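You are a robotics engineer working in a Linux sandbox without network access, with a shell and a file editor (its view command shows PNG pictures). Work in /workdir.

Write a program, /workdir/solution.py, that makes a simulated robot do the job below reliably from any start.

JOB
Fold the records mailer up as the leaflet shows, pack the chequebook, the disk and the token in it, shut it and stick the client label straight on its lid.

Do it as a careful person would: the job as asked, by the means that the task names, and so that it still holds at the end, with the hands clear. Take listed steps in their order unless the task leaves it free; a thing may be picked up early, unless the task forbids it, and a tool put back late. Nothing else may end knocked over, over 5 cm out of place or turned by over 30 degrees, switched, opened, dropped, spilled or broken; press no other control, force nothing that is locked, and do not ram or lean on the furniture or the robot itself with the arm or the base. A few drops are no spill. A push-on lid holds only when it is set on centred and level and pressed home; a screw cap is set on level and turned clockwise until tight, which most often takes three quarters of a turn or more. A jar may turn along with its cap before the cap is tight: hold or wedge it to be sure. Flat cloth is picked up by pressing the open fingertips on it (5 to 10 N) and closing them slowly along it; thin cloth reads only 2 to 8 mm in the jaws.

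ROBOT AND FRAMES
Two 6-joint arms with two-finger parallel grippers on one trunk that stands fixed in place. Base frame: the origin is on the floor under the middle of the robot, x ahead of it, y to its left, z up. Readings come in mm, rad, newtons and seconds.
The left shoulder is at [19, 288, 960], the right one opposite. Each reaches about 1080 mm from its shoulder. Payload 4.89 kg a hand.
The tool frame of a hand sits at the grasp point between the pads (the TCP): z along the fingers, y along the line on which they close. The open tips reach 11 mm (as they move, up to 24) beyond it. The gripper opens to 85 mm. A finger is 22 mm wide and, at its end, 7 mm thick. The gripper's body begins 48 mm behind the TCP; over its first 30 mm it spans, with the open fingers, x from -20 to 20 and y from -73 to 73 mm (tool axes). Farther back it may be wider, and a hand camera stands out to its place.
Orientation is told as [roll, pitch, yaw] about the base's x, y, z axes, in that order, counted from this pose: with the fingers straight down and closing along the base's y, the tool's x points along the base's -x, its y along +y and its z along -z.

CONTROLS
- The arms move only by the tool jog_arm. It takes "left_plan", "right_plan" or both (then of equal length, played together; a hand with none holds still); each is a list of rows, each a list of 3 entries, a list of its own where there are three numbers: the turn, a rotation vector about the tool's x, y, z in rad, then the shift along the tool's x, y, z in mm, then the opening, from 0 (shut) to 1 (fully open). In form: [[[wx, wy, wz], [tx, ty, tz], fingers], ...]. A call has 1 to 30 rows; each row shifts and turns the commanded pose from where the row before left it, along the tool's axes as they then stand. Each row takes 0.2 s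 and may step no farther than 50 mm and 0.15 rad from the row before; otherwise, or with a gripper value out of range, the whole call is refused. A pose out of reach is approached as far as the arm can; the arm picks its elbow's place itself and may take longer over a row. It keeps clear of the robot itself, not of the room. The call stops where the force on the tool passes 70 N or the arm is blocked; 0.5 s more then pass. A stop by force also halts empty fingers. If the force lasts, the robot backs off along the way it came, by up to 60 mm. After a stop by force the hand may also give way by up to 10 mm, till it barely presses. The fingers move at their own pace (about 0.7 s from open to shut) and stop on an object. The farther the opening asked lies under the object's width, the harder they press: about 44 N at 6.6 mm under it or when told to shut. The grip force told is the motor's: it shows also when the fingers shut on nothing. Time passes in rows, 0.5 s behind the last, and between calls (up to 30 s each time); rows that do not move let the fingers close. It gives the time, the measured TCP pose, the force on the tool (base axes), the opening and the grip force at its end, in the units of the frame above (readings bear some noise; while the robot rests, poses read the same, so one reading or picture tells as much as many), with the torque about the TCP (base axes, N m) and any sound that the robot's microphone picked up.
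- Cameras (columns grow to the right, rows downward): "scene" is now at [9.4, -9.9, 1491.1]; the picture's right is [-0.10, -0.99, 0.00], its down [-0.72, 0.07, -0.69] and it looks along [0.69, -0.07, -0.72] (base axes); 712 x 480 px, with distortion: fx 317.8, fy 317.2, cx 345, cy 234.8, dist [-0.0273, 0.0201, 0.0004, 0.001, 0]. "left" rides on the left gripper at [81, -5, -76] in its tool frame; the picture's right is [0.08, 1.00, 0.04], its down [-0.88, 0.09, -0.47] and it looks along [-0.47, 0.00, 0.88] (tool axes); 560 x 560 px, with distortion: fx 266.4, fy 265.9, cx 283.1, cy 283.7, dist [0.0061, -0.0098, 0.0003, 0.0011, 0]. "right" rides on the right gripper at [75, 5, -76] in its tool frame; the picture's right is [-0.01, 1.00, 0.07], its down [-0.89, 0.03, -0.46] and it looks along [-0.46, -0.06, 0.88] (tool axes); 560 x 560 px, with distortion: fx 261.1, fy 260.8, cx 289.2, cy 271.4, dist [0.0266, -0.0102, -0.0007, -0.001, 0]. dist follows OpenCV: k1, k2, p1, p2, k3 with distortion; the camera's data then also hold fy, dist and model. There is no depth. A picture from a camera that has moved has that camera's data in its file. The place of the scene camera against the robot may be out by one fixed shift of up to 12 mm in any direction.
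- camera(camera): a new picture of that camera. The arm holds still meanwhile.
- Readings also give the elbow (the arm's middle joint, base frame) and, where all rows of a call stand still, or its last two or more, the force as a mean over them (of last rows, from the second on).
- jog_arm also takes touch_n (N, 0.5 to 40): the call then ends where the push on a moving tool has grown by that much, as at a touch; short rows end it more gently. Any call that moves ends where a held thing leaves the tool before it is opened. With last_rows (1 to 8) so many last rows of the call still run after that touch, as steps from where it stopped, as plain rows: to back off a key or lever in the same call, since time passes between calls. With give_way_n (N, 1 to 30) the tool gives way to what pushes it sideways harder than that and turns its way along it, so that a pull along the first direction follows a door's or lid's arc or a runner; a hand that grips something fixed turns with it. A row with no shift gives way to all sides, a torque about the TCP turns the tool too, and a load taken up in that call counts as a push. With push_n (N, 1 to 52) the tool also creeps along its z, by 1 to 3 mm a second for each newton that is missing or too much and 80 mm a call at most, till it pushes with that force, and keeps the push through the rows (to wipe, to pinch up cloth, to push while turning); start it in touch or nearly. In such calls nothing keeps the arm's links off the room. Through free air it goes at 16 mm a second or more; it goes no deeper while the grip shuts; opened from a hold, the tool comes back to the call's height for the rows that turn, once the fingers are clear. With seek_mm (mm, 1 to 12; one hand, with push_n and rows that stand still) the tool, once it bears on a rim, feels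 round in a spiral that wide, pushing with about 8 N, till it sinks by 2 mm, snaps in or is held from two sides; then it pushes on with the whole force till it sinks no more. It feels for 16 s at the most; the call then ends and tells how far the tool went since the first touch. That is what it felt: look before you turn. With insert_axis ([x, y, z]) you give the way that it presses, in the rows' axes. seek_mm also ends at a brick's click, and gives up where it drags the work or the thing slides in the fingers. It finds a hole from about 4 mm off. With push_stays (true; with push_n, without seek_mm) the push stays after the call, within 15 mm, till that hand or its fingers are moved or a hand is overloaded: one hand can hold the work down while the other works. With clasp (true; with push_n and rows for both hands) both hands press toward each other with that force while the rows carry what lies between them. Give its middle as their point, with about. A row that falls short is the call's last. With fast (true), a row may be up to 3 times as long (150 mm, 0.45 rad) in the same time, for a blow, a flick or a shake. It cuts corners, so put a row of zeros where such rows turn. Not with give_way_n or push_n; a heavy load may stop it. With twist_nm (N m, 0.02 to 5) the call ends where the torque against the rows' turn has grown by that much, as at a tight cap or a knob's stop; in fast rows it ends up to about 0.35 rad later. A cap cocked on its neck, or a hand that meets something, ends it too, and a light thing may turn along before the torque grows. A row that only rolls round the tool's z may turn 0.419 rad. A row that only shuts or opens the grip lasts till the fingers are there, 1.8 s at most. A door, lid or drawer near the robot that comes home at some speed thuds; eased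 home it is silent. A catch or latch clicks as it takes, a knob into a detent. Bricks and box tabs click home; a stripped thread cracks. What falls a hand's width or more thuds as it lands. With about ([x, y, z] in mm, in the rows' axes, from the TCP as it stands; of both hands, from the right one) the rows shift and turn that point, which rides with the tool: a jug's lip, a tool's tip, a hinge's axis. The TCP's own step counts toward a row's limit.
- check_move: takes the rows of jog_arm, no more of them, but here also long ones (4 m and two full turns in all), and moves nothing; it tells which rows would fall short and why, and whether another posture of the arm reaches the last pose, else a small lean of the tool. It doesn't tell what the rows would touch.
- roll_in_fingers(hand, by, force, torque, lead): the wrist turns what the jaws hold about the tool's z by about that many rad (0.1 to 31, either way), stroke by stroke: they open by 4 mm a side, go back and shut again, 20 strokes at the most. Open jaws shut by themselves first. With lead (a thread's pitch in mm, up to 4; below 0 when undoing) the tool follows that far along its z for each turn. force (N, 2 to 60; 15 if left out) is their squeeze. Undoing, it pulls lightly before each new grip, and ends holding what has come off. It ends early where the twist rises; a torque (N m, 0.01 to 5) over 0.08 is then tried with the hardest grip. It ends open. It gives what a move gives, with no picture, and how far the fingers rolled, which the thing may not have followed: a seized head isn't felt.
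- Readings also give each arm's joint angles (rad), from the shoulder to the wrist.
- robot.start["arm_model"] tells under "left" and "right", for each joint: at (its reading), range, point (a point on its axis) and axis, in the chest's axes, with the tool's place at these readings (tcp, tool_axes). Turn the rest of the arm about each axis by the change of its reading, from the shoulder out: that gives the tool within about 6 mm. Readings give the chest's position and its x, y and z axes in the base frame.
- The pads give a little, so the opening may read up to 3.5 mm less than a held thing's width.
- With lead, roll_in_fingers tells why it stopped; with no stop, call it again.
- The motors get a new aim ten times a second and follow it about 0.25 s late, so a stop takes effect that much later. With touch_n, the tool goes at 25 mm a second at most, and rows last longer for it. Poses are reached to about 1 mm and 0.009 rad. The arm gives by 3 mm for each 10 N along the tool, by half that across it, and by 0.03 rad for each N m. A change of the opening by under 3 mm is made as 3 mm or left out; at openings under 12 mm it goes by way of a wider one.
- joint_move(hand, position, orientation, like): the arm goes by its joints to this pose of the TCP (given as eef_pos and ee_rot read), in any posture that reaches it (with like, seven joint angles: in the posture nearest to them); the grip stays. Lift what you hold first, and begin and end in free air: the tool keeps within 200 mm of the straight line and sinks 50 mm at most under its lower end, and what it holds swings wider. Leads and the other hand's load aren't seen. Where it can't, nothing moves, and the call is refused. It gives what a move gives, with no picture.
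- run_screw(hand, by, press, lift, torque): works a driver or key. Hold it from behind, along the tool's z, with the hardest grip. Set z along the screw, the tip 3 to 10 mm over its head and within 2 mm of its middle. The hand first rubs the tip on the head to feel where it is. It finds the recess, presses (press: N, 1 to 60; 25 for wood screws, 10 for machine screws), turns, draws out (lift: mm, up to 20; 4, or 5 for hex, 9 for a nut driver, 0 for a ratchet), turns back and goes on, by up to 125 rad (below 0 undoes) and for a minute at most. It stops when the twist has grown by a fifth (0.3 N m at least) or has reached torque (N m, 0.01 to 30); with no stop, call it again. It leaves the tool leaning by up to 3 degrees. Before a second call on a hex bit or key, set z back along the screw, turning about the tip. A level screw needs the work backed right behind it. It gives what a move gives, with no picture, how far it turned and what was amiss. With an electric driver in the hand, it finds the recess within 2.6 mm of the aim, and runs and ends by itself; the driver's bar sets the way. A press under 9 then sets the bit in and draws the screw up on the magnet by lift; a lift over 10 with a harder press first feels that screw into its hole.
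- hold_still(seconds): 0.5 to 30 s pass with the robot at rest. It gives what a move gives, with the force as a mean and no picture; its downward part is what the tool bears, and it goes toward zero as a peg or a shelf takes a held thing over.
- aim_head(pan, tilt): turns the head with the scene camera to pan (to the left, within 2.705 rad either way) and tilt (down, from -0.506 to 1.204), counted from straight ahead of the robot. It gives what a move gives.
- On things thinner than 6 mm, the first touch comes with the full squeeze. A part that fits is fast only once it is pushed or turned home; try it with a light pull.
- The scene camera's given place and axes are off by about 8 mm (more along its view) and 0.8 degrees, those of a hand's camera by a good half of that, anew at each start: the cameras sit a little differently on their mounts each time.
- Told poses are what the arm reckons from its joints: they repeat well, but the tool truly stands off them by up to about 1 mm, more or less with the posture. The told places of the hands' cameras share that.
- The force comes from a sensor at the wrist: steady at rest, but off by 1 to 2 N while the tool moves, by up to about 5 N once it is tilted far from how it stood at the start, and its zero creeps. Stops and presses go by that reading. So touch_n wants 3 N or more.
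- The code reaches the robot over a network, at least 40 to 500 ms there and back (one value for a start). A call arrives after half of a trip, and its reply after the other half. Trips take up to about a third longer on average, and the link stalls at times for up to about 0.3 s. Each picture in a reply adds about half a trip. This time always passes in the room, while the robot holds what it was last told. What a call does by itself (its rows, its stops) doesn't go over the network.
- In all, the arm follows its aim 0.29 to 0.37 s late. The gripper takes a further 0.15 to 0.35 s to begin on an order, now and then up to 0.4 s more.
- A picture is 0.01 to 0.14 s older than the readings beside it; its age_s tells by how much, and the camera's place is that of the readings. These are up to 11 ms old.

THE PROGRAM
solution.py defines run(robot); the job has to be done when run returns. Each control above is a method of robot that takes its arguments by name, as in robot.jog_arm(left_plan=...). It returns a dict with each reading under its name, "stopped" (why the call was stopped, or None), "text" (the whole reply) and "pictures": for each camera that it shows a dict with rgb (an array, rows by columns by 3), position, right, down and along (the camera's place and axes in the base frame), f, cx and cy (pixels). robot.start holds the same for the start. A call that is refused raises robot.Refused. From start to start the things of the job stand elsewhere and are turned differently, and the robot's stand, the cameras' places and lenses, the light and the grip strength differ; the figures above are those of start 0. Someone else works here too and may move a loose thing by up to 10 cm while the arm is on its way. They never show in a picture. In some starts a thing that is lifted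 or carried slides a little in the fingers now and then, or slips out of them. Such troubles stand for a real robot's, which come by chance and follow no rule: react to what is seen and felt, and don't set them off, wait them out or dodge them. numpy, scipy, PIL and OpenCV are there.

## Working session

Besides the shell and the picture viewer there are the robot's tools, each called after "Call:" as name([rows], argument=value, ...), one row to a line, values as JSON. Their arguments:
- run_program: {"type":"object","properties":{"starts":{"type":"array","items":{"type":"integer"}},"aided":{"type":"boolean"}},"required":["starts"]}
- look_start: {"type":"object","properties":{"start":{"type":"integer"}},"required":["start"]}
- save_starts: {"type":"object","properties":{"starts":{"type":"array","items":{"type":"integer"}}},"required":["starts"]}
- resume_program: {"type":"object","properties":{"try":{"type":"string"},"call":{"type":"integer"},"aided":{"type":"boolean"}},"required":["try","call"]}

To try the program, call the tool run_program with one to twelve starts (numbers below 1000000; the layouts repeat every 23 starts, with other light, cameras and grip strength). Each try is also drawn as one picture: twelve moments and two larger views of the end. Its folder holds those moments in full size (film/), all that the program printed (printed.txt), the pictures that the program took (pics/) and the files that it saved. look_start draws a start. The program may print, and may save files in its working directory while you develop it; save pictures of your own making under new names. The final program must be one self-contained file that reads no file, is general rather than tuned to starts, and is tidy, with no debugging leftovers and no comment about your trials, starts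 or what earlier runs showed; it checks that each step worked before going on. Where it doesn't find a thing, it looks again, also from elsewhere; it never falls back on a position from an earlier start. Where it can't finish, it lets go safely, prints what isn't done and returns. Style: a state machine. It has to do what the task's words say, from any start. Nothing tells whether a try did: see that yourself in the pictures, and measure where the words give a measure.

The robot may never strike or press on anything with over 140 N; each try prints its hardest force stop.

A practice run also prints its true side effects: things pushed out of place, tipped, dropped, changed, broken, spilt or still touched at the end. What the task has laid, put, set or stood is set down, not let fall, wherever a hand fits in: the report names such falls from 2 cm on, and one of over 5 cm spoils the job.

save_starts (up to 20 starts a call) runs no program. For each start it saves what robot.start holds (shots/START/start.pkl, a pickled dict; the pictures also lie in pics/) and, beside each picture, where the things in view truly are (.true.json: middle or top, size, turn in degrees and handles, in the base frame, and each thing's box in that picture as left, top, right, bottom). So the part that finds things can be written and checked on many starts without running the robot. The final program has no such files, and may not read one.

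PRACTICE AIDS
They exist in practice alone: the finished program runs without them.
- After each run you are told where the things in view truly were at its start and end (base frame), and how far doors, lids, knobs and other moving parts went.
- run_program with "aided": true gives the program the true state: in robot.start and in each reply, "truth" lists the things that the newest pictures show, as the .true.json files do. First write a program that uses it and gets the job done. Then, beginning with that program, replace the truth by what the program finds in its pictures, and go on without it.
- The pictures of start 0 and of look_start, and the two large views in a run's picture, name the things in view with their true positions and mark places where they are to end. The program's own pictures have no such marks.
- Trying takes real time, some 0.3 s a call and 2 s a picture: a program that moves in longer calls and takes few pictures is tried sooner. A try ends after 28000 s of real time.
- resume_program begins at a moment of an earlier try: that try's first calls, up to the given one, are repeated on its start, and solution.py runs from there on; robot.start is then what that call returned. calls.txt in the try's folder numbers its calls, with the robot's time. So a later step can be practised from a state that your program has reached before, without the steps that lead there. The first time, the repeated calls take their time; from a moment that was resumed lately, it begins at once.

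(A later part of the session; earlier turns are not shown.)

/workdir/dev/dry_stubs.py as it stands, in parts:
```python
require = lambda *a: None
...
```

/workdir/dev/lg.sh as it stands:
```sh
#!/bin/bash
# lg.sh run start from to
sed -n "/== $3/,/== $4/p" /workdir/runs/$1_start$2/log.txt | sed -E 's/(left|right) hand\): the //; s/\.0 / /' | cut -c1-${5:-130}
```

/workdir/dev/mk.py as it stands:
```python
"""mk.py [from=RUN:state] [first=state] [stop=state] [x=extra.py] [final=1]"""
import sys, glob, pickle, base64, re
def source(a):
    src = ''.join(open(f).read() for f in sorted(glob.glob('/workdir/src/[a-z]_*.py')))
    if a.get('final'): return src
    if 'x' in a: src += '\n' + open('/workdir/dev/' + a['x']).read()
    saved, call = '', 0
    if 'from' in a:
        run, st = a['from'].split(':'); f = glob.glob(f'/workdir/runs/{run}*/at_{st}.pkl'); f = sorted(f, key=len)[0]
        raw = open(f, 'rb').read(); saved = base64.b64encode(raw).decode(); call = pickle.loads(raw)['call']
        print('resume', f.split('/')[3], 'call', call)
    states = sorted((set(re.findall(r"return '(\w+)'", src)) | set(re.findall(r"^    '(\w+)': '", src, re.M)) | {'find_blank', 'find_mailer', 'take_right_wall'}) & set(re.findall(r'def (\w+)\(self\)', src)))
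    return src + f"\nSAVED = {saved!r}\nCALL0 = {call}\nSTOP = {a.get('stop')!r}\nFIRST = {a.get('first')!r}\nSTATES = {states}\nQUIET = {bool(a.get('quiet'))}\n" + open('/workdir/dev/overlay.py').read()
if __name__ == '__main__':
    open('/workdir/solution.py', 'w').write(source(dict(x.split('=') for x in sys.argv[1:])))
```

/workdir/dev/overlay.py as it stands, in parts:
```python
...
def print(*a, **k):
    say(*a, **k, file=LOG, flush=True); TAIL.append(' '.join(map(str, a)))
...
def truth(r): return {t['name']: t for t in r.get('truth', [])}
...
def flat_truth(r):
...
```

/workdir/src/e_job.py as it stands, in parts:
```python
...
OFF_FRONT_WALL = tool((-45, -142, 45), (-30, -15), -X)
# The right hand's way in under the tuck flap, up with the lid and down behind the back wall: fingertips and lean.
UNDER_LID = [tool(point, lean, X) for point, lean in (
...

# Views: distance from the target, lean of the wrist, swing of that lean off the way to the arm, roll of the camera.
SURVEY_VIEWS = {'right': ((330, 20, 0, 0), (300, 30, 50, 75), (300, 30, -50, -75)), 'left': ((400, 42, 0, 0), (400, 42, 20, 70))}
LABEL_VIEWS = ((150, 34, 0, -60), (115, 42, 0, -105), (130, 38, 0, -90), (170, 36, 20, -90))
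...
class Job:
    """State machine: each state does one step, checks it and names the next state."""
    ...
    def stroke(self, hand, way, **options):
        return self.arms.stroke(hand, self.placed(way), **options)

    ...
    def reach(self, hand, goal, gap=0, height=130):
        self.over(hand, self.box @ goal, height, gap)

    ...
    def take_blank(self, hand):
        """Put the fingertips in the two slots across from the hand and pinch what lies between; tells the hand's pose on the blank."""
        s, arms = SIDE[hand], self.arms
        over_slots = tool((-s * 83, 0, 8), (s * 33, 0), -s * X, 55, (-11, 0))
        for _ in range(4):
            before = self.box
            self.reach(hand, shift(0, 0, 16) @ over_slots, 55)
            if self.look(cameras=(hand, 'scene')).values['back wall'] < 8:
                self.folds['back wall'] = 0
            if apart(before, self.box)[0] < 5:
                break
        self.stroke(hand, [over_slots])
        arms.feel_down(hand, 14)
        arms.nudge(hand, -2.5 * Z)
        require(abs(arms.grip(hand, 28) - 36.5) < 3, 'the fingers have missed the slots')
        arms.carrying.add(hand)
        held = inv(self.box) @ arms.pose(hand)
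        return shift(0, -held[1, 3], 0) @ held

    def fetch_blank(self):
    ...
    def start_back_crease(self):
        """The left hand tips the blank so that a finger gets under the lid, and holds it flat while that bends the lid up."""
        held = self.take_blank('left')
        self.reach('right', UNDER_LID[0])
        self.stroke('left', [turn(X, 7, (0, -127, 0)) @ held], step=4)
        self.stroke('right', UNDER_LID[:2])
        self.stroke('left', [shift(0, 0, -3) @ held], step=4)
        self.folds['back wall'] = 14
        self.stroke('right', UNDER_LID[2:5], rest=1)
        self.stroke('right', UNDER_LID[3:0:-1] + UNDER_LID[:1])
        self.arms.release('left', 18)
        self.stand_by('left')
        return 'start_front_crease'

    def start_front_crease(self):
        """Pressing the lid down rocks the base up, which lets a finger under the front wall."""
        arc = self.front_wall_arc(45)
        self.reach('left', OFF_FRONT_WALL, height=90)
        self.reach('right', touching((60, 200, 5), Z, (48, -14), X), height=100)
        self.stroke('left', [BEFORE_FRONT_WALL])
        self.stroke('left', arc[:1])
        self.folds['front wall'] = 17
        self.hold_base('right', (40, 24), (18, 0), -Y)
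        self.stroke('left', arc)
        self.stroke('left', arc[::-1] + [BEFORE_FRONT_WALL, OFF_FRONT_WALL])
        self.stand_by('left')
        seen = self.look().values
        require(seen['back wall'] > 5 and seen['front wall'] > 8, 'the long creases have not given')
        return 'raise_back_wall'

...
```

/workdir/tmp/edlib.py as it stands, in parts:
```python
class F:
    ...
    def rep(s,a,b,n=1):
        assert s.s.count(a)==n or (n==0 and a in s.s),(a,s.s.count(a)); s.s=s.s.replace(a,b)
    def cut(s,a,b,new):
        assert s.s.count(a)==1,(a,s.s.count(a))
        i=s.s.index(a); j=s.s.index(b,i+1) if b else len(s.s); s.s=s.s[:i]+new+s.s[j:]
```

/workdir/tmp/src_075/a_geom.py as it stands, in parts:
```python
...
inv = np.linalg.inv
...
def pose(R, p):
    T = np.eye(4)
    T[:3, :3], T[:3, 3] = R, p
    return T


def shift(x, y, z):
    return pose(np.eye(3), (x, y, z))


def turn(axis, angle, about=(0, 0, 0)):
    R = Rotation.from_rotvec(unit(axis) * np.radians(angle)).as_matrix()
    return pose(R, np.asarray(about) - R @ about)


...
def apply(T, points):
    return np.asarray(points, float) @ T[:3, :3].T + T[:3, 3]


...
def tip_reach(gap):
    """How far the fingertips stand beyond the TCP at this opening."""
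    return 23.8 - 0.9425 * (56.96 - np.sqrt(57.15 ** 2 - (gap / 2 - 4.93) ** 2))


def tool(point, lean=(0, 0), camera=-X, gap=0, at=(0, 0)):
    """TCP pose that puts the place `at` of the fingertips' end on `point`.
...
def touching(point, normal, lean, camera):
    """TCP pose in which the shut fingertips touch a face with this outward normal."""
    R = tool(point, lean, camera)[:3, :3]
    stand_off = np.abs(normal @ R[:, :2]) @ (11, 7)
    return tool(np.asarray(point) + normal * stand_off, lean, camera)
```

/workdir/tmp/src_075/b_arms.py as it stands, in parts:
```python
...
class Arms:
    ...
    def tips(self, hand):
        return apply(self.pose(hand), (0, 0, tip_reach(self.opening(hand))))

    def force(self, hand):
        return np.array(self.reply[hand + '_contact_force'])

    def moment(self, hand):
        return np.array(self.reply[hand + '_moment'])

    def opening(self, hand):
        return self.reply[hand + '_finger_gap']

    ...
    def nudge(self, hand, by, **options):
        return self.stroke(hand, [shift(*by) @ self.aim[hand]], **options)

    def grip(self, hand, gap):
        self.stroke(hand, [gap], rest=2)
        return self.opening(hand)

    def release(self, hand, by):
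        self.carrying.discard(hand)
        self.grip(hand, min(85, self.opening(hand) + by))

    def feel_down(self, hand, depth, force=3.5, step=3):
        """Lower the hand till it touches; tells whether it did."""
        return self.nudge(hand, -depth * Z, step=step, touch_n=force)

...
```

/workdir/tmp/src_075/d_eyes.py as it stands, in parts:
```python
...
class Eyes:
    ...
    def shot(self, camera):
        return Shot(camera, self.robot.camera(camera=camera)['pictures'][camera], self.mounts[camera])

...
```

Call:
run_program(starts=[114,120,113], aided=true)

```text
start 114: the program ran to its end; ended at 350 s after 149 calls; force stops 0; side effects: records front is still touched; picture: runs/080_start114/film.png
truly, at the start (base frame, mm): records mailer middle [826.0, -272.0, 735.0], turned -1.0 degrees; chequebook middle [483.0, -172.0, 741.0], turned 61.0 degrees; records mailer inside top [826.0, -268.0, 736.0], turned -1.0 degrees; disk middle [523.0, -37.0, 742.0], turned 0.0 degrees; token middle [627.0, -10.0, 741.0], turned 77.0 degrees; client label middle [1079.0, -157.0, 804.0], turned -4.0 degrees; records mailer left inner wall middle [625.0, -270.0, 735.0], turned to -0.0 degrees (shut 90.0, open 0.0); records mailer left wall top middle [663.0, -271.0, 735.0], turned to -0.0 degrees (shut 90.0, open 0.0); records mailer left front ear middle [711.0, -363.0, 735.0], turned to -0.0 degrees (shut 90.0, open 0.0); records mailer left outer wall middle [701.0, -271.0, 735.0], turned to 0.0 degrees (shut 90.0, open 0.0); mailer leaflet middle [848.0, 191.0, 862.0], turned -8.0 degrees; records mailer left back ear middle [713.0, -179.0, 735.0], turned to 0.0 degrees (shut 90.0, open 0.0); records mailer left lid wing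 middle [723.0, -86.0, 735.0], turned to 0.0 degrees (shut 90.0, open 0.0); records mailer front wall middle [825.0, -365.0, 735.0], turned to 0.0 degrees (shut 90.0, open 0.0); records mailer tuck flap middle [829.0, 1.0, 735.0], turned to -0.0 degrees (shut 90.0, open 0.0)
truly, at the end (base frame, mm): records mailer middle [585.0, -202.0, 735.0], turned -69.0 degrees; chequebook middle [317.0, -265.0, 737.0], turned 86.0 degrees; records mailer inside top [588.0, -200.0, 736.0], turned -69.0 degrees; disk middle [323.0, -165.0, 738.0], turned 86.0 degrees; token middle [330.0, -74.0, 737.0], turned 86.0 degrees; client label middle [1080.0, -157.0, 804.0], turned -4.0 degrees; records mailer front wall middle [524.0, -225.0, 769.0], turned to 79.9 degrees (shut 90.0, open 0.0); records mailer right front ear middle [580.0, -297.0, 772.0], turned to 90.1 degrees (shut 90.0, open 0.0); records mailer right outer wall middle [630.0, -319.0, 735.0], turned to 0.2 degrees (shut 90.0, open 0.0); records mailer right back ear middle [662.0, -265.0, 776.0], turned to 90.7 degrees (shut 90.0, open 0.0); records mailer left front ear middle [517.0, -133.0, 772.0], turned to 88.0 degrees (shut 90.0, open 0.0); records mailer right wall top middle [643.0, -354.0, 735.0], turned to -0.0 degrees (shut 90.0, open 0.0); records mailer back wall middle [654.0, -175.0, 766.0], turned to 64.0 degrees (shut 90.0, open 0.0); records mailer left back ear middle [599.0, -101.0, 776.0], turned to 86.4 degrees (shut 90.0, open 0.0); records mailer right inner wall middle [657.0, -389.0, 735.0], turned to -0.0 degrees (shut 90.0, open 0.0); records mailer left outer wall middle [540.0, -85.0, 735.0], turned to 0.3 degrees (shut 90.0, open 0.0)
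truly, parts that move: records mailer left inner wall turns from 90 (shut) to 0 (open) degrees: -0 at the start, -0 to -0 on the way, -0 at the end; records mailer left wall top turns from 90 (shut) to 0 (open) degrees: -0 at the start, -0 to -0 on the way, -0 at the end; records mailer left front ear turns from 90 (shut) to 0 (open) degrees: -0 at the start, -77.5 to 168.4 on the way, 88 at the end; records mailer left outer wall turns from 90 (shut) to 0 (open) degrees: 0 at the start, 0 to 0.4 on the way, 0.3 at the end; records mailer left back ear turns from 90 (shut) to 0 (open) degrees: 0 at the start, -75.4 to 165 on the way, 86.4 at the end; records mailer left lid wing turns from 90 (shut) to 0 (open) degrees: 0 at the start, 0 to 0 on the way, 0 at the end; records mailer front wall turns from 90 (shut) to 0 (open) degrees: 0 at the start, 0 to 161.3 on the way, 79.9 at the end; records mailer tuck flap turns from 90 (shut) to 0 (open) degrees: -0 at the start, -1 to 1.3 on the way, -1 at the end
== square_walls call 149 t=349

start 120: the program ran to its end; ended at 416 s after 186 calls; force stops 0; side effects: records front is still touched; picture: runs/080_start120/film.png
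truly, at the start (base frame, mm): records mailer middle [746.0, -462.0, 731.0], turned -50.0 degrees; chequebook middle [686.0, -57.0, 737.0], turned -5.0 degrees; records mailer inside top [749.0, -460.0, 732.0], turned -50.0 degrees; disk middle [545.0, -119.0, 736.0], turned 176.0 degrees; token middle [785.0, -151.0, 737.0], turned 27.0 degrees; client label middle [1008.0, -566.0, 800.0], turned -50.0 degrees; records mailer left front ear middle [602.0, -434.0, 731.0], turned to -0.0 degrees (shut 90.0, open 0.0); records mailer front wall middle [675.0, -522.0, 731.0], turned to 0.0 degrees (shut 90.0, open 0.0); records mailer left outer wall middle [665.0, -366.0, 731.0], turned to -0.0 degrees (shut 90.0, open 0.0); records mailer left wall top middle [641.0, -337.0, 731.0], turned to -0.0 degrees (shut 90.0, open 0.0); records mailer left inner wall middle [617.0, -309.0, 731.0], turned to -0.0 degrees (shut 90.0, open 0.0); records mailer right front ear middle [749.0, -609.0, 731.0], turned to -0.0 degrees (shut 90.0, open 0.0); records mailer left back ear middle [743.0, -316.0, 731.0], turned to 0.0 degrees (shut 90.0, open 0.0); records mailer left lid wing middle [820.0, -262.0, 731.0], turned to 0.0 degrees (shut 90.0, open 0.0); blue desk pad middle [816.0, -408.0, 727.0], turned -50.0 degrees; records mailer back wall middle [818.0, -402.0, 731.0], turned to -0.0 degrees (shut 90.0, open 0.0)
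truly, at the end (base frame, mm): records mailer middle [636.0, -242.0, 731.0], turned -94.0 degrees; chequebook middle [345.0, -146.0, 733.0], turned 40.0 degrees; records mailer inside top [640.0, -242.0, 732.0], turned -94.0 degrees; disk middle [425.0, -85.0, 733.0], turned -134.0 degrees; token middle [491.0, -21.0, 733.0], turned 41.0 degrees; client label middle [1008.0, -566.0, 800.0], turned -50.0 degrees; records mailer front wall middle [571.0, -238.0, 765.0], turned to 80.0 degrees (shut 90.0, open 0.0); records mailer right front ear middle [592.0, -327.0, 768.0], turned to 89.1 degrees (shut 90.0, open 0.0); records mailer right outer wall middle [628.0, -367.0, 731.0], turned to 0.2 degrees (shut 90.0, open 0.0); records mailer right back ear middle [676.0, -332.0, 771.0], turned to 90.1 degrees (shut 90.0, open 0.0); records mailer left front ear middle [603.0, -152.0, 768.0], turned to 90.1 degrees (shut 90.0, open 0.0); records mailer back wall middle [707.0, -247.0, 763.0], turned to 69.2 degrees (shut 90.0, open 0.0); records mailer right wall top middle [626.0, -405.0, 731.0], turned to -0.0 degrees (shut 90.0, open 0.0); records mailer left back ear middle [688.0, -156.0, 771.0], turned to 86.7 degrees (shut 90.0, open 0.0); records mailer right inner wall middle [623.0, -442.0, 731.0], turned to -0.0 degrees (shut 90.0, open 0.0); records mailer left outer wall middle [644.0, -117.0, 731.0], turned to 0.3 degrees (shut 90.0, open 0.0)
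truly, parts that move: records mailer left front ear turns from 90 (shut) to 0 (open) degrees: -0 at the start, -78.2 to 172 on the way, 90.1 at the end; records mailer front wall turns from 90 (shut) to 0 (open) degrees: 0 at the start, 0 to 161.5 on the way, 80 at the end; records mailer left outer wall turns from 90 (shut) to 0 (open) degrees: -0 at the start, -0 to 0.3 on the way, 0.3 at the end; records mailer left wall top turns from 90 (shut) to 0 (open) degrees: -0 at the start, -0 to -0 on the way, -0 at the end; records mailer left inner wall turns from 90 (shut) to 0 (open) degrees: -0 at the start, -0 to -0 on the way, -0 at the end; records mailer right front ear turns from 90 (shut) to 0 (open) degrees: -0 at the start, -78.2 to 171.5 on the way, 89.1 at the end; records mailer left back ear turns from 90 (shut) to 0 (open) degrees: 0 at the start, -75.6 to 166.3 on the way, 86.7 at the end; records mailer left lid wing turns from 90 (shut) to 0 (open) degrees: 0 at the start, 0 to 0 on the way, 0 at the end
== square_walls call 186 t=415
clear_space: the right hand lost what it held
start_back_crease: the left hand lost what it held

start 113: the program ran to its end; ended at 373 s after 182 calls; force stops 0; side effects: records front is still touched; picture: runs/080_start113/film.png
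truly, at the start (base frame, mm): records mailer middle [729.0, -474.0, 734.0], turned -41.0 degrees; chequebook middle [610.0, -216.0, 740.0], turned -62.0 degrees; records mailer inside top [732.0, -471.0, 736.0], turned -41.0 degrees; disk middle [577.0, -84.0, 739.0], turned 129.0 degrees; token middle [681.0, -71.0, 741.0], turned -69.0 degrees; client label middle [998.0, -547.0, 803.0], turned -45.0 degrees; records mailer left front ear middle [583.0, -468.0, 734.0], turned to -0.0 degrees (shut 90.0, open 0.0); records mailer left inner wall middle [578.0, -342.0, 734.0], turned to -0.0 degrees (shut 90.0, open 0.0); records mailer left wall top middle [606.0, -366.0, 734.0], turned to -0.0 degrees (shut 90.0, open 0.0); records mailer left outer wall middle [634.0, -391.0, 734.0], turned to 0.0 degrees (shut 90.0, open 0.0); records mailer front wall middle [668.0, -544.0, 734.0], turned to 0.0 degrees (shut 90.0, open 0.0); records mailer left back ear middle [704.0, -329.0, 734.0], turned to 0.0 degrees (shut 90.0, open 0.0); records mailer back wall middle [791.0, -403.0, 734.0], turned to -0.0 degrees (shut 90.0, open 0.0); blue desk pad middle [792.0, -407.0, 731.0], turned -45.0 degrees; records mailer right front ear middle [755.0, -618.0, 734.0], turned to -0.0 degrees (shut 90.0, open 0.0)
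truly, at the end (base frame, mm): records mailer middle [599.0, -260.0, 734.0], turned -89.0 degrees; chequebook middle [301.0, -190.0, 736.0], turned 46.0 degrees; records mailer inside top [603.0, -260.0, 736.0], turned -89.0 degrees; disk middle [381.0, -116.0, 736.0], turned -138.0 degrees; token middle [443.0, -45.0, 737.0], turned 45.0 degrees; client label middle [998.0, -548.0, 803.0], turned -45.0 degrees; records mailer front wall middle [534.0, -261.0, 768.0], turned to 80.1 degrees (shut 90.0, open 0.0); records mailer right front ear middle [561.0, -348.0, 771.0], turned to 89.2 degrees (shut 90.0, open 0.0); records mailer right outer wall middle [600.0, -386.0, 734.0], turned to 0.1 degrees (shut 90.0, open 0.0); records mailer right back ear middle [649.0, -348.0, 775.0], turned to 88.4 degrees (shut 90.0, open 0.0); records mailer left front ear middle [559.0, -173.0, 771.0], turned to 89.0 degrees (shut 90.0, open 0.0); records mailer right wall top middle [601.0, -423.0, 734.0], turned to 0.0 degrees (shut 90.0, open 0.0); records mailer back wall middle [673.0, -259.0, 765.0], turned to 64.5 degrees (shut 90.0, open 0.0); records mailer left back ear middle [647.0, -170.0, 775.0], turned to 86.1 degrees (shut 90.0, open 0.0); records mailer right inner wall middle [601.0, -461.0, 734.0], turned to -0.0 degrees (shut 90.0, open 0.0); records mailer left outer wall middle [597.0, -135.0, 734.0], turned to 0.1 degrees (shut 90.0, open 0.0)
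truly, parts that move: records mailer left front ear turns from 90 (shut) to 0 (open) degrees: -0 at the start, -73.2 to 172 on the way, 89 at the end; records mailer left inner wall turns from 90 (shut) to 0 (open) degrees: -0 at the start, -0 to -0 on the way, -0 at the end; records mailer left wall top turns from 90 (shut) to 0 (open) degrees: -0 at the start, -0 to -0 on the way, 0 at the end; records mailer left outer wall turns from 90 (shut) to 0 (open) degrees: 0 at the start, 0 to 0.2 on the way, 0.1 at the end; records mailer front wall turns from 90 (shut) to 0 (open) degrees: 0 at the start, 0 to 160.7 on the way, 80.1 at the end; records mailer left back ear turns from 90 (shut) to 0 (open) degrees: 0 at the start, -62.5 to 166.8 on the way, 86.1 at the end; records mailer back wall turns from 90 (shut) to 0 (open) degrees: -0 at the start, -0.7 to 158 on the way, 64.5 at the end; records mailer right front ear turns from 90 (shut) to 0 (open) degrees: -0 at the start, -73.2 to 172 on the way, 89.2 at the end
== square_walls call 182 t=372
clear_space: the right hand lost what it held
clear_space: the right hand fell short of its place
clear_space: the right hand lost what it held
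```

```bash
cd /workdir && bash dev/lg.sh 079 120 start_back_crease raise_front_wall 150; for s in 114 113; do echo "-- $s"; bash dev/lg.sh 079 $s start_back_crease raise_back_wall 130 | grep -v stand_by; done
```

```text
-- 114
-- 113sed: can't read /workdir/runs/079_start120/log.txt: No such file or directory
sed: can't read /workdir/runs/079_start114/log.txt: No such file or directory
sed: can't read /workdir/runs/079_start113/log.txt: No such file or directory
```

```bash
cd /workdir && bash dev/lg.sh 080 120 start_back_crease raise_front_wall 130 | grep -vE "stand_by|stand_cle|free_hand"; for s in 114 113; do echo "-- $s"; bash dev/lg.sh 080 $s start_back_crease raise_back_wall 110 | grep -v stand_by; done; grep -B8 -A3 "fell short" runs/080_start113/log.txt | cut -c1-170
```

```text
== start_back_crease call 68 t=147
69 take_blan:6 L 92,-0,30 F1,-2,1 g55.3 
71 EYE mailer match 0.69 moved 3 0.1 y-0.2 err -2.1 0.3 -0.1 y-0.0
72 take_blan:11 L 92,-0,14 F1,-2,1 g55.3 M(-2,0,0 y0 t0) 
73 take_blan:12 L 92,-0,8 F1,-2,1 g55.3 force on the tool changed 
74 take_blan:13 L 92,-0,8 F1,-2,4 g55.6 
75 take_blan:14 L 92,1,8 F-1,-2,9 g36.7 M(0,0,0 y0 t0) 
76 start_bac:3 R 100,266,22 F0,0,0 g0 
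77 start_bac:4 L 94,-2,15 F1,-2,1 g26.8 M(1,2,0 y1 t0) held thing left the tool; 
start_back_crease: the left hand lost what it held
== fetch_blank call 82 t=179
84 take_blan:6 R -92,-0,30 F0,0,0 g55.3 
86 EYE mailer match 0.76 moved -0.2 1.1 y0.8 err 0.9 0.4 -0.1 y0.2
87 take_blan:11 R -92,-0,14 F0,1,0 g55.3 M(1,0,0 y0 t0) 
88 take_blan:12 R -92,-1,7 F0,1,0 g55.3 force on the tool changed
89 take_blan:13 R -92,-1,6 F0,-1,5 g55.3 
90 take_blan:14 R -92,-0,6 F2,0,10 g36.7 
91 fetch_bla:5 R -93,-1,6 F1,-1,3 g36.7 M(0,-1,0 y0 t0) 
92 fetch_bla:5 R -93,0,9 F0,0,-1 g36.7 M(1,0,3 y0 t0) 
93 fetch_bla:7 R -92,-0,9 F1,0,0 g36.7 
94 fetch_bla:8 R -93,0,6 F1,0,4 g36.7 M(0,1,0 y0 t0) 
95 fetch_bla:11 R -90,-0,8 F0,0,0 g54.7 M(2,0,0 y0 t0) 
== start_back_crease call 96 t=208
97 take_blan:6 L 92,-1,30 F1,-2,1 g54.7 
99 EYE mailer match 0.70 moved 3.9 -0.2 y0.2 err -2 -0.1 -0.1 y-0.5
100 take_blan:11 L 93,-1,14 F1,-2,1 g54.7 M(-2,0,0 y-1 t0) 
101 take_blan:12 L 92,-1,9 F1,-2,1 g54.7 force on the tool changed 
102 take_blan:13 L 93,-1,8 F1,-2,4 g54.7 
103 take_blan:14 L 93,0,8 F0,0,7 g36.7 M(-1,0,0 y-1 t0) 
104 start_bac:3 R 99,266,22 F0,0,0 g0 M(-1,0,0 y0 t0) 
105 start_bac:4 L 94,-2,20 F1,-2,0 g36.7 M(0,-2,12 y-1 t6) F=2 
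106 start_bac:5 R 70,267,22 F1,0,0 g0 M(0,-3,12 y0 t6) 
107 start_bac:6 L 92,0,8 F0,-5,8 g36.7 M(-1,-2,0 y1 t0) B=6 Lid=5 
108 start_bac:8 R 70,207,144 F0,1,0 g0 M(-2,-2,0 y1 t0) B=40 Lid=11 
109 start_bac:9 R 99,266,21 F0,0,0 g0 B=14 Lid=0 
110 start_bac:10 L 91,1,11 F1,-2,1 g54.4 
== start_front_crease call 112 t=243
113 start_fro:3 L -46,-143,45 F1,-2,1 g0 
114 start_fro:4 R 60,200,14 F0,0,1 g0 M(-2,0,14 y1 t13) 
115 start_fro:5 L -30,-142,8 F1,-1,1 g0 
116 start_fro:6 L -31,-119,11 F1,-1,1 g0 
117 hold_base:1 R 40,24,11 F0,-1,4 g0 M(-2,-1,10 y1 t10) 
118 hold_base:1 R 40,24,10 F0,1,6 g0 M(-2,-1,9 y1 t9) F=5 
119 hold_base:2 R 40,24,2 F0,-9,33 g0 M(-2,-1,0 y0 t0) F=26 
120 hold_base:2 R 40,24,2 F-1,4,31 g0 
121 start_fro:9 L -29,-106,35 F2,-3,-3 g0 F=49 
122 start_fro:10 L -44,-142,46 F1,-2,1 g0 F=22 
126 EYE mailer match 0.81 moved -1.9 0.7 y1.2 err -0 -1.8 -0.1 y-0.7 F=21 B=13
== raise_back_wall call 126 t=270
127 hold_base:1 L -25,-39,15 F0,0,1 g40 M(0,-2,0 y-1 t0) 
128 hold_base:2 L -25,-39,10 F-4,-5,32 g42.8 
129 hold_base:2 L -25,-39,10 F-1,2,32 g42.5 
130 raise_bac:2 R 42,18,11 F0,0,0 g0 
131 raise_bac:2 R 100,266,21 F0,0,1 g0 
132 raise_bac:3 R 55,81,188 F0,0,0 g0 B=80 Lid=9 Tk=1 
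133 raise_bac:4 R 30,75,68 F1,0,0 g0 B=83 Lid=7 
134 raise_bac:6 R 30,14,21 F-2,6,25 g0 B=161 Lid=-41 LBe=-76 RBe=-76 
135 raise_bac:7 R 169,126,39 F0,0,0 g0 B=81 RBe=-37 
140 EYE mailer match 0.62 moved -0.1 -1.7 y-0.2 err 0.1 -0.1 -0.1 y-0.5 F=21 B=81 Lid=-16 LBe=-38 RBe=-39
== raise_front_wall call 140 t=308
-- 114
== start_back_crease call 61 t=137
62 take_blan:6 L 92,0,30 F-1,0,0 g55.2 
64 EYE mailer match 0.72 moved 2.1 0 y-0.2 err -1.2 -0.5 -0.2 y-0.1
65 take_blan:11 L 92,0,14 F-1,1,-1 g55.2 M(-1,-1,0 y0 t0) 
66 take_blan:12 L 92,0,7 F-2,-1,0 g55.2 force on the tool changed 
67 take_blan:13 L 92,0,7 F-1,-1,3 g55.2 
68 take_blan:14 L 93,1,7 F-4,-2,9 g36.9 M(-1,0,0 y0 t0) 
69 start_bac:3 R 100,266,21 F0,0,2 g0 M(0,0,0 y0 t0) 
70 start_bac:4 L 92,-2,18 F0,0,-1 g36.9 M(-1,-2,11 y1 t6) F=3 
71 start_bac:5 R 70,266,22 F1,0,2 g0 
72 start_bac:6 L 93,0,7 F-4,-3,5 g36.9 M(0,0,0 y0 t0) B=7 Lid=5 
73 start_bac:8 R 70,208,145 F2,1,0 g0 M(0,0,0 y1 t0) F=1 B=41 Lid=11 
74 start_bac:9 R 100,266,22 F0,0,1 g0 M(0,1,0 y0 t0) B=15 
75 start_bac:10 L 92,1,9 F-1,0,-1 g54.9 
== start_front_crease call 77 t=175
78 start_fro:3 L -45,-141,46 F-1,-1,-1 g0 
79 start_fro:4 R 59,200,14 F0,0,2 g0 M(0,3,14 y0 t14) 
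80 start_fro:5 L -30,-142,9 F0,0,-2 g0 M(0,3,15 y0 t15) 
81 start_fro:6 L -30,-119,11 F0,0,-1 g0 
82 hold_base:1 R 39,24,11 F-1,-1,6 g0 M(0,2,9 y0 t9) F=4 
83 hold_base:1 R 39,24,10 F-2,0,8 g0 M(0,2,8 y0 t8) F=7 RO=2 
84 hold_base:2 R 40,24,3 F-4,-7,31 g0 M(0,1,0 y0 t0) F=26 
85 hold_base:2 R 40,24,3 F-3,2,31 g0 
86 start_fro:9 L -30,-106,36 F0,-2,-5 g0 F=49 
87 start_fro:10 L -45,-142,45 F-1,-1,-1 g0 F=22 
91 EYE mailer match 0.78 moved 0.3 1.1 y0.1 err 0.1 -0.1 -0.2 y-0.2 F=20 B=14
== raise_back_wall call 91 t=204
-- 113
== start_back_crease call 95 t=188
96 take_blan:6 L 92,-1,29 F1,-1,0 g55.1 
98 EYE mailer match 0.71 moved 2.4 -1.1 y-0.3 err -2 -0.0 -0.4 y-0.5
99 take_blan:11 L 92,-1,14 F0,0,0 g55.1 M(-2,0,0 y-1 t0) 
100 take_blan:12 L 92,-0,8 F0,0,0 g55.1 force on the tool changed 
101 take_blan:13 L 92,-0,8 F0,-1,3 g55.5 
102 take_blan:14 L 92,0,8 F-2,1,7 g36.9 M(-1,0,0 y0 t0) 
103 start_bac:3 R 100,266,22 F1,-1,1 g0 M(0,0,0 y0 t0) 
104 start_bac:4 L 93,-3,18 F1,-1,0 g36.9 M(0,-3,10 y-1 t6) F=3 
105 start_bac:5 R 70,266,22 F2,-1,1 g0 M(0,-2,11 y0 t6) 
106 start_bac:6 L 93,-1,8 F-2,-3,9 g36.9 M(0,-2,0 y0 t0) B=7 Lid=5 
107 start_bac:8 R 70,208,145 F1,-1,1 g0 M(-1,-2,0 y0 t0) F=1 B=41 Lid=11 
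108 start_bac:9 R 100,266,22 F0,-1,1 g0 M(-1,-1,0 y0 t0) B=14 
109 start_bac:10 L 91,-1,11 F0,-1,0 g55.5 
== start_front_crease call 111 t=220
112 start_fro:3 L -44,-143,46 F1,0,0 g0 
113 start_fro:4 R 60,200,15 F1,-1,1 g0 M(-1,1,14 y0 t13) 
114 start_fro:5 L -30,-142,9 F0,-1,0 g0 
115 start_fro:6 L -30,-118,11 F1,-1,-1 g0 
116 hold_base:1 R 40,24,11 F0,-2,5 g0 M(-1,0,10 y0 t10) F=3 
117 hold_base:2 R 40,23,2 F-1,-11,32 g0 M(-1,-1,0 y0 t0) F=27 
118 hold_base:2 R 40,23,2 F-1,-1,32 g0 
119 start_fro:9 L -31,-106,36 F1,-2,-5 g0 F=50 
120 start_fro:10 L -45,-141,45 F0,-1,0 g0 F=22 
124 EYE mailer match 0.84 moved -0.3 0.2 y-0 err -0.7 -1.2 -0.4 y0.5 F=20 B=12
== raise_back_wall call 124 t=245
43 EYE item token True c0.74 m0.88 w41 pad -316 163 -2.0 y156 err -0.1 2.5 1.1 y-0.6
43 EYE item chequebook True c0.45 m1.00 w51 pad -505 -190 -2.0 y90 err -0.6 -0.5 -3.9 y0.2
44 pick:5 R -299,275,49 F0,-1,-1 g60.8 
45 EYE item token True c0.62 m1.00 w41 pad -264 144 -2.0 y156 err -9.3 -1.7 1.1 y0.2
46 pick:5 R -248,253,47 F0,0,0 g60.8 
47 EYE item token True c0.67 m1.00 w41 pad -225 132 -2.0 y157 err -0.0 -0.8 1.1 y0.1
48 pick:5 R -233,248,72 F0,0,0 g60.8  right hand out of reach, approached as far as the arm can: row 12 (row 12: joint 6 at its 
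49 pick:5 R -234,248,72 F0,0,0 g60.8  right hand out of reach, approached as far as the arm can: row 1 (row 1: joint 6 at its en
clear_space: the right hand fell short of its place
50 free_hand:9 R -235,248,132 F0,-1,-1 g60.8 
51 stand_by:3 R -177,-95,292 F1,0,1 g84.7 
52 stand_by:3 R -179,-96,292 F1,0,1 g84.7 
```

```bash
cd /workdir && cat > dev/x_tip.py <<'E'

def start_back_crease(self):
    arms = self.arms; hand = 'left'; s = -1
    for x0, slide in [(85, 0), (84, 0), (83, 0), (82, 0), (81, 0), (80, 0), (86, 4), (85, 4), (83, 4), (82, 4)]:
        self.reach(hand, tool((-s * 83, 0, 14), (s * 33, 0), -s * X, 55, (-11, 0)), 55, 30 if x0 != 85 or slide else 130)
        self.eyes.shot('scene'); self.eyes.shot('right')
        z = self.box[2, 3]; self.box = flat_truth(dict(truth=list(self.robot.T.values()))); self.box[2, 3] = z
        def corner(): return apply(inv(self.box) @ arms.pose(hand), (-11, 0, tip_reach(arms.opening(hand)))).round(1).tolist(), (self.box[:3, :3].T @ arms.force(hand)).round().tolist()
        self.stroke(hand, [tool((-s * x0, 0, 6), (s * 33, 0), -s * X, 55, (-11, 0))])
        arms.feel_down(hand, 14); a = corner()
        arms.nudge(hand, -2.5 * Z + s * slide * self.box[:3, 0], step=2); b = corner()
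        g = arms.grip(hand, 28)
        print('XX', x0, slide, a, b, corner(), g)
        arms.release(hand, 18)
    return 'done'
Job.start_back_crease = start_back_crease
E
python3 dev/mk.py from=080_start120:start_back_crease x=x_tip.py
```

```text
resume 080_start120 call 96
```

Call:
resume_program(try="080_start120", call=96, aided=true)

```text
start 120: the program ran to its end; ended at 330 s after 89 calls; force stops 0; side effects: none; picture: runs/081_start120/film.png
truly, at the start (base frame, mm): records mailer middle [746.0, -462.0, 731.0], turned -50.0 degrees; chequebook middle [686.0, -57.0, 737.0], turned -5.0 degrees; records mailer inside top [749.0, -460.0, 732.0], turned -50.0 degrees; disk middle [545.0, -119.0, 736.0], turned 176.0 degrees; token middle [785.0, -151.0, 737.0], turned 27.0 degrees; client label middle [1008.0, -566.0, 800.0], turned -50.0 degrees; records mailer left front ear middle [602.0, -434.0, 731.0], turned to -0.0 degrees (shut 90.0, open 0.0); records mailer front wall middle [675.0, -522.0, 731.0], turned to 0.0 degrees (shut 90.0, open 0.0); records mailer left outer wall middle [665.0, -366.0, 731.0], turned to -0.0 degrees (shut 90.0, open 0.0); records mailer left wall top middle [641.0, -337.0, 731.0], turned to -0.0 degrees (shut 90.0, open 0.0); records mailer left inner wall middle [617.0, -309.0, 731.0], turned to -0.0 degrees (shut 90.0, open 0.0); records mailer right front ear middle [749.0, -609.0, 731.0], turned to -0.0 degrees (shut 90.0, open 0.0); records mailer left back ear middle [743.0, -316.0, 731.0], turned to 0.0 degrees (shut 90.0, open 0.0); records mailer left lid wing middle [820.0, -262.0, 731.0], turned to 0.0 degrees (shut 90.0, open 0.0); blue desk pad middle [816.0, -408.0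, 727.0], turned -50.0 degrees; records mailer back wall middle [818.0, -402.0, 731.0], turned to -0.0 degrees (shut 90.0, open 0.0)
truly, at the end (base frame, mm): records mailer middle [637.0, -233.0, 731.0], turned -95.0 degrees; chequebook middle [345.0, -146.0, 733.0], turned 40.0 degrees; records mailer inside top [641.0, -234.0, 732.0], turned -95.0 degrees; disk middle [425.0, -85.0, 733.0], turned -134.0 degrees; token middle [491.0, -21.0, 733.0], turned 41.0 degrees; client label middle [1008.0, -566.0, 800.0], turned -50.0 degrees; records mailer right outer wall middle [626.0, -358.0, 731.0], turned to 0.0 degrees (shut 90.0, open 0.0); records mailer right wall top middle [623.0, -396.0, 731.0], turned to -0.0 degrees (shut 90.0, open 0.0); records mailer right front ear middle [535.0, -339.0, 731.0], turned to 0.1 degrees (shut 90.0, open 0.0); records mailer right back ear middle [719.0, -355.0, 731.0], turned to 0.1 degrees (shut 90.0, open 0.0); records mailer right inner wall middle [620.0, -433.0, 731.0], turned to -0.0 degrees (shut 90.0, open 0.0); records mailer front wall middle [544.0, -225.0, 731.0], turned to 0.1 degrees (shut 90.0, open 0.0); records mailer back wall middle [730.0, -241.0, 731.0], turned to -0.0 degrees (shut 90.0, open 0.0); records mailer right lid wing middle [813.0, -354.0, 731.0], turned to 0.1 degrees (shut 90.0, open 0.0); records mailer lid middle [822.0, -249.0, 731.0], turned to 0.0 degrees (shut 90.0, open 0.0); records mailer left outer wall middle [648.0, -108.0, 731.0], turned to 0.0 degrees (shut 90.0, open 0.0)
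truly, parts that move: records mailer left front ear turns from 90 (shut) to 0 (open) degrees: -0 at the start, -0 to -0 on the way, 0 at the end; records mailer front wall turns from 90 (shut) to 0 (open) degrees: 0 at the start, 0 to 0.1 on the way, 0.1 at the end; records mailer left outer wall turns from 90 (shut) to 0 (open) degrees: -0 at the start, -0 to -0 on the way, 0 at the end; records mailer left wall top turns from 90 (shut) to 0 (open) degrees: -0 at the start, -0 to -0 on the way, 0 at the end; records mailer left inner wall turns from 90 (shut) to 0 (open) degrees: -0 at the start, -0 to -0 on the way, -0 at the end; records mailer right front ear turns from 90 (shut) to 0 (open) degrees: -0 at the start, -0 to 0.1 on the way, 0.1 at the end; records mailer left back ear turns from 90 (shut) to 0 (open) degrees: 0 at the start, 0 to 0 on the way, 0 at the end; records mailer left lid wing turns from 90 (shut) to 0 (open) degrees: 0 at the start, 0 to 0 on the way, 0 at the end
== start_back_crease call 96 t=208
```

```bash
cd /workdir && grep -h XX $(ls -d runs/* | tail -1)/log.txt
```

```text
XX 85 0 ([85.0, -0.6, 2.2], [0.0, -2.0, 1.0]) ([85.1, -0.7, 2.2], [0.0, -2.0, 4.0]) ([85.6, 0.6, 1.8], [-1.0, -2.0, 9.0]) 36.7
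XX 84 0 ([83.4, -0.6, 1.5], [1.0, -2.0, 2.0]) ([83.5, -0.5, 1.4], [1.0, -3.0, 4.0]) ([84.4, 0.3, 1.5], [-2.0, -2.0, 8.0]) 36.7
XX 83 0 ([82.9, 0.3, 2.2], [1.0, -2.0, 1.0]) ([83.0, 0.0, 1.6], [2.0, -2.0, 3.0]) ([83.6, 0.9, 1.5], [-0.0, -3.0, 8.0]) 36.7
XX 82 0 ([81.6, -0.3, 3.1], [2.0, -2.0, 1.0]) ([82.1, 0.0, 2.0], [3.0, -2.0, 3.0]) ([82.8, 0.6, 1.6], [1.0, 1.0, 6.0]) 36.7
XX 81 0 ([81.0, 0.4, 3.7], [1.0, -2.0, 2.0]) ([81.0, 0.5, 3.5], [1.0, -3.0, 4.0]) ([83.1, 0.7, 1.9], [1.0, -1.0, 6.0]) 36.7
XX 80 0 ([80.1, 0.3, 3.9], [2.0, -2.0, 2.0]) ([80.1, 0.4, 3.6], [2.0, -3.0, 6.0]) ([81.8, 1.1, 3.6], [-0.0, -1.0, 9.0]) 28.4
XX 86 4 ([85.9, -0.3, 3.1], [1.0, -2.0, 1.0]) ([82.8, 0.5, 1.4], [3.0, -2.0, 3.0]) ([82.3, 1.0, 1.5], [-2.0, -3.0, 7.0]) 36.7
XX 85 4 ([84.7, 0.3, 2.7], [1.0, -2.0, 2.0]) ([81.6, -0.3, 1.9], [4.0, -2.0, 4.0]) ([81.2, 0.7, 1.6], [-0.0, -0.0, 7.0]) 36.7
XX 83 4 ([82.8, 0.6, 1.4], [1.0, -1.0, 2.0]) ([80.5, 0.7, 1.4], [4.0, -3.0, 5.0]) ([80.7, 1.0, 1.8], [-0.0, -4.0, 9.0]) 36.7
XX 82 4 ([82.5, 0.7, 1.6], [2.0, -1.0, 1.0]) ([78.8, 0.8, 1.8], [4.0, -2.0, 5.0]) ([79.4, 1.2, 1.6], [-1.0, -1.0, 9.0]) 36.7
```

```bash
cd /workdir && cat > tmp/ed.py <<'E'
from edlib import *
with F('src/e_job.py') as f:
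    f.cut("# The right hand's way in under", "\n# Views:", """# The right hand's way in under the tuck flap, up with the lid and down behind the back wall.
UNDER_LID = [tool((100, 266, 11), (47, -14), -Y), tool((67, 266, 11), (47, -14), -Y), tool((70, 260, 65), (50, -14), X),
             tool((70, 238, 110), (50, -6), X), tool((70, 208, 145), (50, 4), X), tool((70, 165, 178), (48, 16), X),
             tool((68, 112, 195), (42, 28), X), tool((55, 80, 190), (25, 32), X), tool((35, 80, 120), (20, 32), X),
             tool((30, 74, 70), (20, 32), X)]
""")
    f.rep("""        arms.nudge(hand, -2.5 * Z)
        require(abs(arms.grip(hand, 28) - 36.5) < 3, 'the fingers have missed the slots')
        arms.carrying.add(hand)
        held = inv(self.box) @ arms.pose(hand)
        return shift(0, -held[1, 3], 0) @ held
""", """        arms.nudge(hand, self.box[:3, :3] @ (3 * s, 0, -2.5), step=2)
        require(abs(arms.grip(hand, 28) - 36.5) < 3, 'the fingers have missed the slots')
        arms.carrying.add(hand)
        x, y, _ = apply(inv(self.box), arms.tips(hand))
        self.box = self.box @ shift(x + s * 92.5, y, 0)
        return inv(self.box) @ arms.pose(hand)
""")
    f.rep("""        held = self.take_blank('left')
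        self.reach('right', UNDER_LID[0])
        self.stroke('left', [turn(X, 7, (0, -127, 0)) @ held], step=4)
""", """        self.reach('right', UNDER_LID[0])
        held = self.take_blank('left')
        self.stroke('left', [turn(X, 4, (0, -220, 0)) @ held], step=3)
""")
    f.rep("touching((60, 200, 5), Z, (48, -14), X)", "touching((60, 200, 5), Z, (40, -14), -Y)")
E
PYTHONPATH=tmp python3 tmp/ed.py && timeout 500 python3 dev/dry.py | grep -E "upper|leaflet|IKFAIL|near|jump|limit5|crease|raise_|;.*;" | sort -k7 | head -20
cat > dev/x_tip.py <<'E'

_sbc = Job.start_back_crease
def start_back_crease(self):
    arms = self.arms
    self.reach('right', UNDER_LID[0])
    for i in range(6):
        try:
            held = self.take_blank('left')
            self.stroke('left', [turn(X, 4, (0, -220, 0)) @ held], step=3, rest=2)
            t = truth(arms.reply)
            print('XX moment', (self.box[:3, :3].T @ arms.moment('left')).round(2).tolist(), {k[15:]: round(t[k]['centre'][2] - self.box[2, 3]) for k in t if k[15:] in ('tuck flap', 'lid', 'right lid wing', 'left inner wall', 'front wall', 'left front ear')})
            self.stroke('left', [held], step=4); arms.release('left', 18)
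        except Trouble as e:
            print('XX', e); arms.aim['left'] = arms.pose('left')
    return _sbc(self)
Job.start_back_crease = start_back_crease
E
python3 dev/mk.py from=080_start120:start_back_crease x=x_tip.py stop=raise_front_wall
```

```text
upper stand_by:3<start_back_crease:11 1 starts; worst 150@22
stretch right raise_back_wall:4 1 starts; worst 0.49@12
stretch right raise_back_wall:3 1 starts; worst 0.5@12
upper start_front_crease:5 2 starts; worst 133@22 139@7
upper raise_back_wall:2 2 starts; worst 133@22 146@7
upper raise_back_wall:3 2 starts; worst 134@22 146@7
upper start_front_crease:6 2 starts; worst 141@22 147@7
upper raise_back_wall:7 2 starts; worst 142@22 157@7
upper hold_base:1<start_front_crease:8 2 starts; worst 153@22 158@7
upper stand_by:3<raise_back_wall:8 2 starts; worst 149@22 163@7
upper raise_front_wall:3 2 starts; worst 162@7 165@22
upper start_front_crease:10 2 starts; worst 162@7 165@22
leaflet left fold_ears:9<fold_left_ears:1 2 starts; worst 26@7 26@22
leaflet left fold_wing:11<fold_wings:4 1 starts; worst 31@22
resume 080_start120 call 96
```

Call:
resume_program(try="080_start120", call=96, aided=true)

```text
start 120: the program ran to its end; ended at 406 s after 102 calls; force stops 0; side effects: records is still touched; picture: runs/082_start120/film.png
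truly, at the start (base frame, mm): records mailer middle [746.0, -462.0, 731.0], turned -50.0 degrees; chequebook middle [686.0, -57.0, 737.0], turned -5.0 degrees; records mailer inside top [749.0, -460.0, 732.0], turned -50.0 degrees; disk middle [545.0, -119.0, 736.0], turned 176.0 degrees; token middle [785.0, -151.0, 737.0], turned 27.0 degrees; client label middle [1008.0, -566.0, 800.0], turned -50.0 degrees; records mailer left front ear middle [602.0, -434.0, 731.0], turned to -0.0 degrees (shut 90.0, open 0.0); records mailer front wall middle [675.0, -522.0, 731.0], turned to 0.0 degrees (shut 90.0, open 0.0); records mailer left outer wall middle [665.0, -366.0, 731.0], turned to -0.0 degrees (shut 90.0, open 0.0); records mailer left wall top middle [641.0, -337.0, 731.0], turned to -0.0 degrees (shut 90.0, open 0.0); records mailer left inner wall middle [617.0, -309.0, 731.0], turned to -0.0 degrees (shut 90.0, open 0.0); records mailer right front ear middle [749.0, -609.0, 731.0], turned to -0.0 degrees (shut 90.0, open 0.0); records mailer left back ear middle [743.0, -316.0, 731.0], turned to 0.0 degrees (shut 90.0, open 0.0); records mailer left lid wing middle [820.0, -262.0, 731.0], turned to 0.0 degrees (shut 90.0, open 0.0); blue desk pad middle [816.0, -408.0, 727.0], turned -50.0 degrees; records mailer back wall middle [818.0, -402.0, 731.0], turned to -0.0 degrees (shut 90.0, open 0.0)
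truly, at the end (base frame, mm): records mailer middle [639.0, -239.0, 731.0], turned -93.0 degrees; chequebook middle [345.0, -146.0, 733.0], turned 40.0 degrees; records mailer inside top [643.0, -240.0, 732.0], turned -93.0 degrees; disk middle [425.0, -85.0, 733.0], turned -134.0 degrees; token middle [491.0, -21.0, 733.0], turned 41.0 degrees; client label middle [1008.0, -566.0, 800.0], turned -50.0 degrees; records mailer front wall middle [548.0, -235.0, 744.0], turned to 21.8 degrees (shut 90.0, open 0.0); records mailer left front ear middle [555.0, -121.0, 743.0], turned to 0.5 degrees (shut 90.0, open 0.0); records mailer left outer wall middle [645.0, -114.0, 731.0], turned to 0.0 degrees (shut 90.0, open 0.0); records mailer back wall middle [703.0, -243.0, 765.0], turned to 80.9 degrees (shut 90.0, open 0.0); records mailer right front ear middle [543.0, -349.0, 743.0], turned to 0.1 degrees (shut 90.0, open 0.0); records mailer left wall top middle [647.0, -76.0, 731.0], turned to 0.8 degrees (shut 90.0, open 0.0); records mailer left back ear middle [724.0, -135.0, 761.0], turned to -36.5 degrees (shut 90.0, open 0.0); records mailer right outer wall middle [632.0, -365.0, 731.0], turned to 0.0 degrees (shut 90.0, open 0.0); records mailer lid middle [732.0, -244.0, 852.0], turned to -15.2 degrees (shut 90.0, open 0.0); records mailer left inner wall middle [649.0, -39.0, 732.0], turned to 0.7 degrees (shut 90.0, open 0.0)
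truly, parts that move: records mailer left front ear turns from 90 (shut) to 0 (open) degrees: -0 at the start, -0 to 0.5 on the way, 0.5 at the end; records mailer front wall turns from 90 (shut) to 0 (open) degrees: 0 at the start, 0 to 48.7 on the way, 21.8 at the end; records mailer left outer wall turns from 90 (shut) to 0 (open) degrees: -0 at the start, -0 to -0 on the way, 0 at the end; records mailer left wall top turns from 90 (shut) to 0 (open) degrees: -0 at the start, -0 to 0.8 on the way, 0.8 at the end; records mailer left inner wall turns from 90 (shut) to 0 (open) degrees: -0 at the start, -0 to 0.7 on the way, 0.7 at the end; records mailer right front ear turns from 90 (shut) to 0 (open) degrees: -0 at the start, -0 to 0.1 on the way, 0.1 at the end; records mailer left back ear turns from 90 (shut) to 0 (open) degrees: 0 at the start, -74.8 to 0.4 on the way, -36.5 at the end; records mailer left lid wing turns from 90 (shut) to 0 (open) degrees: 0 at the start, 0 to 1.2 on the way, 1.2 at the end
== raise_front_wall call 198 t=404
```

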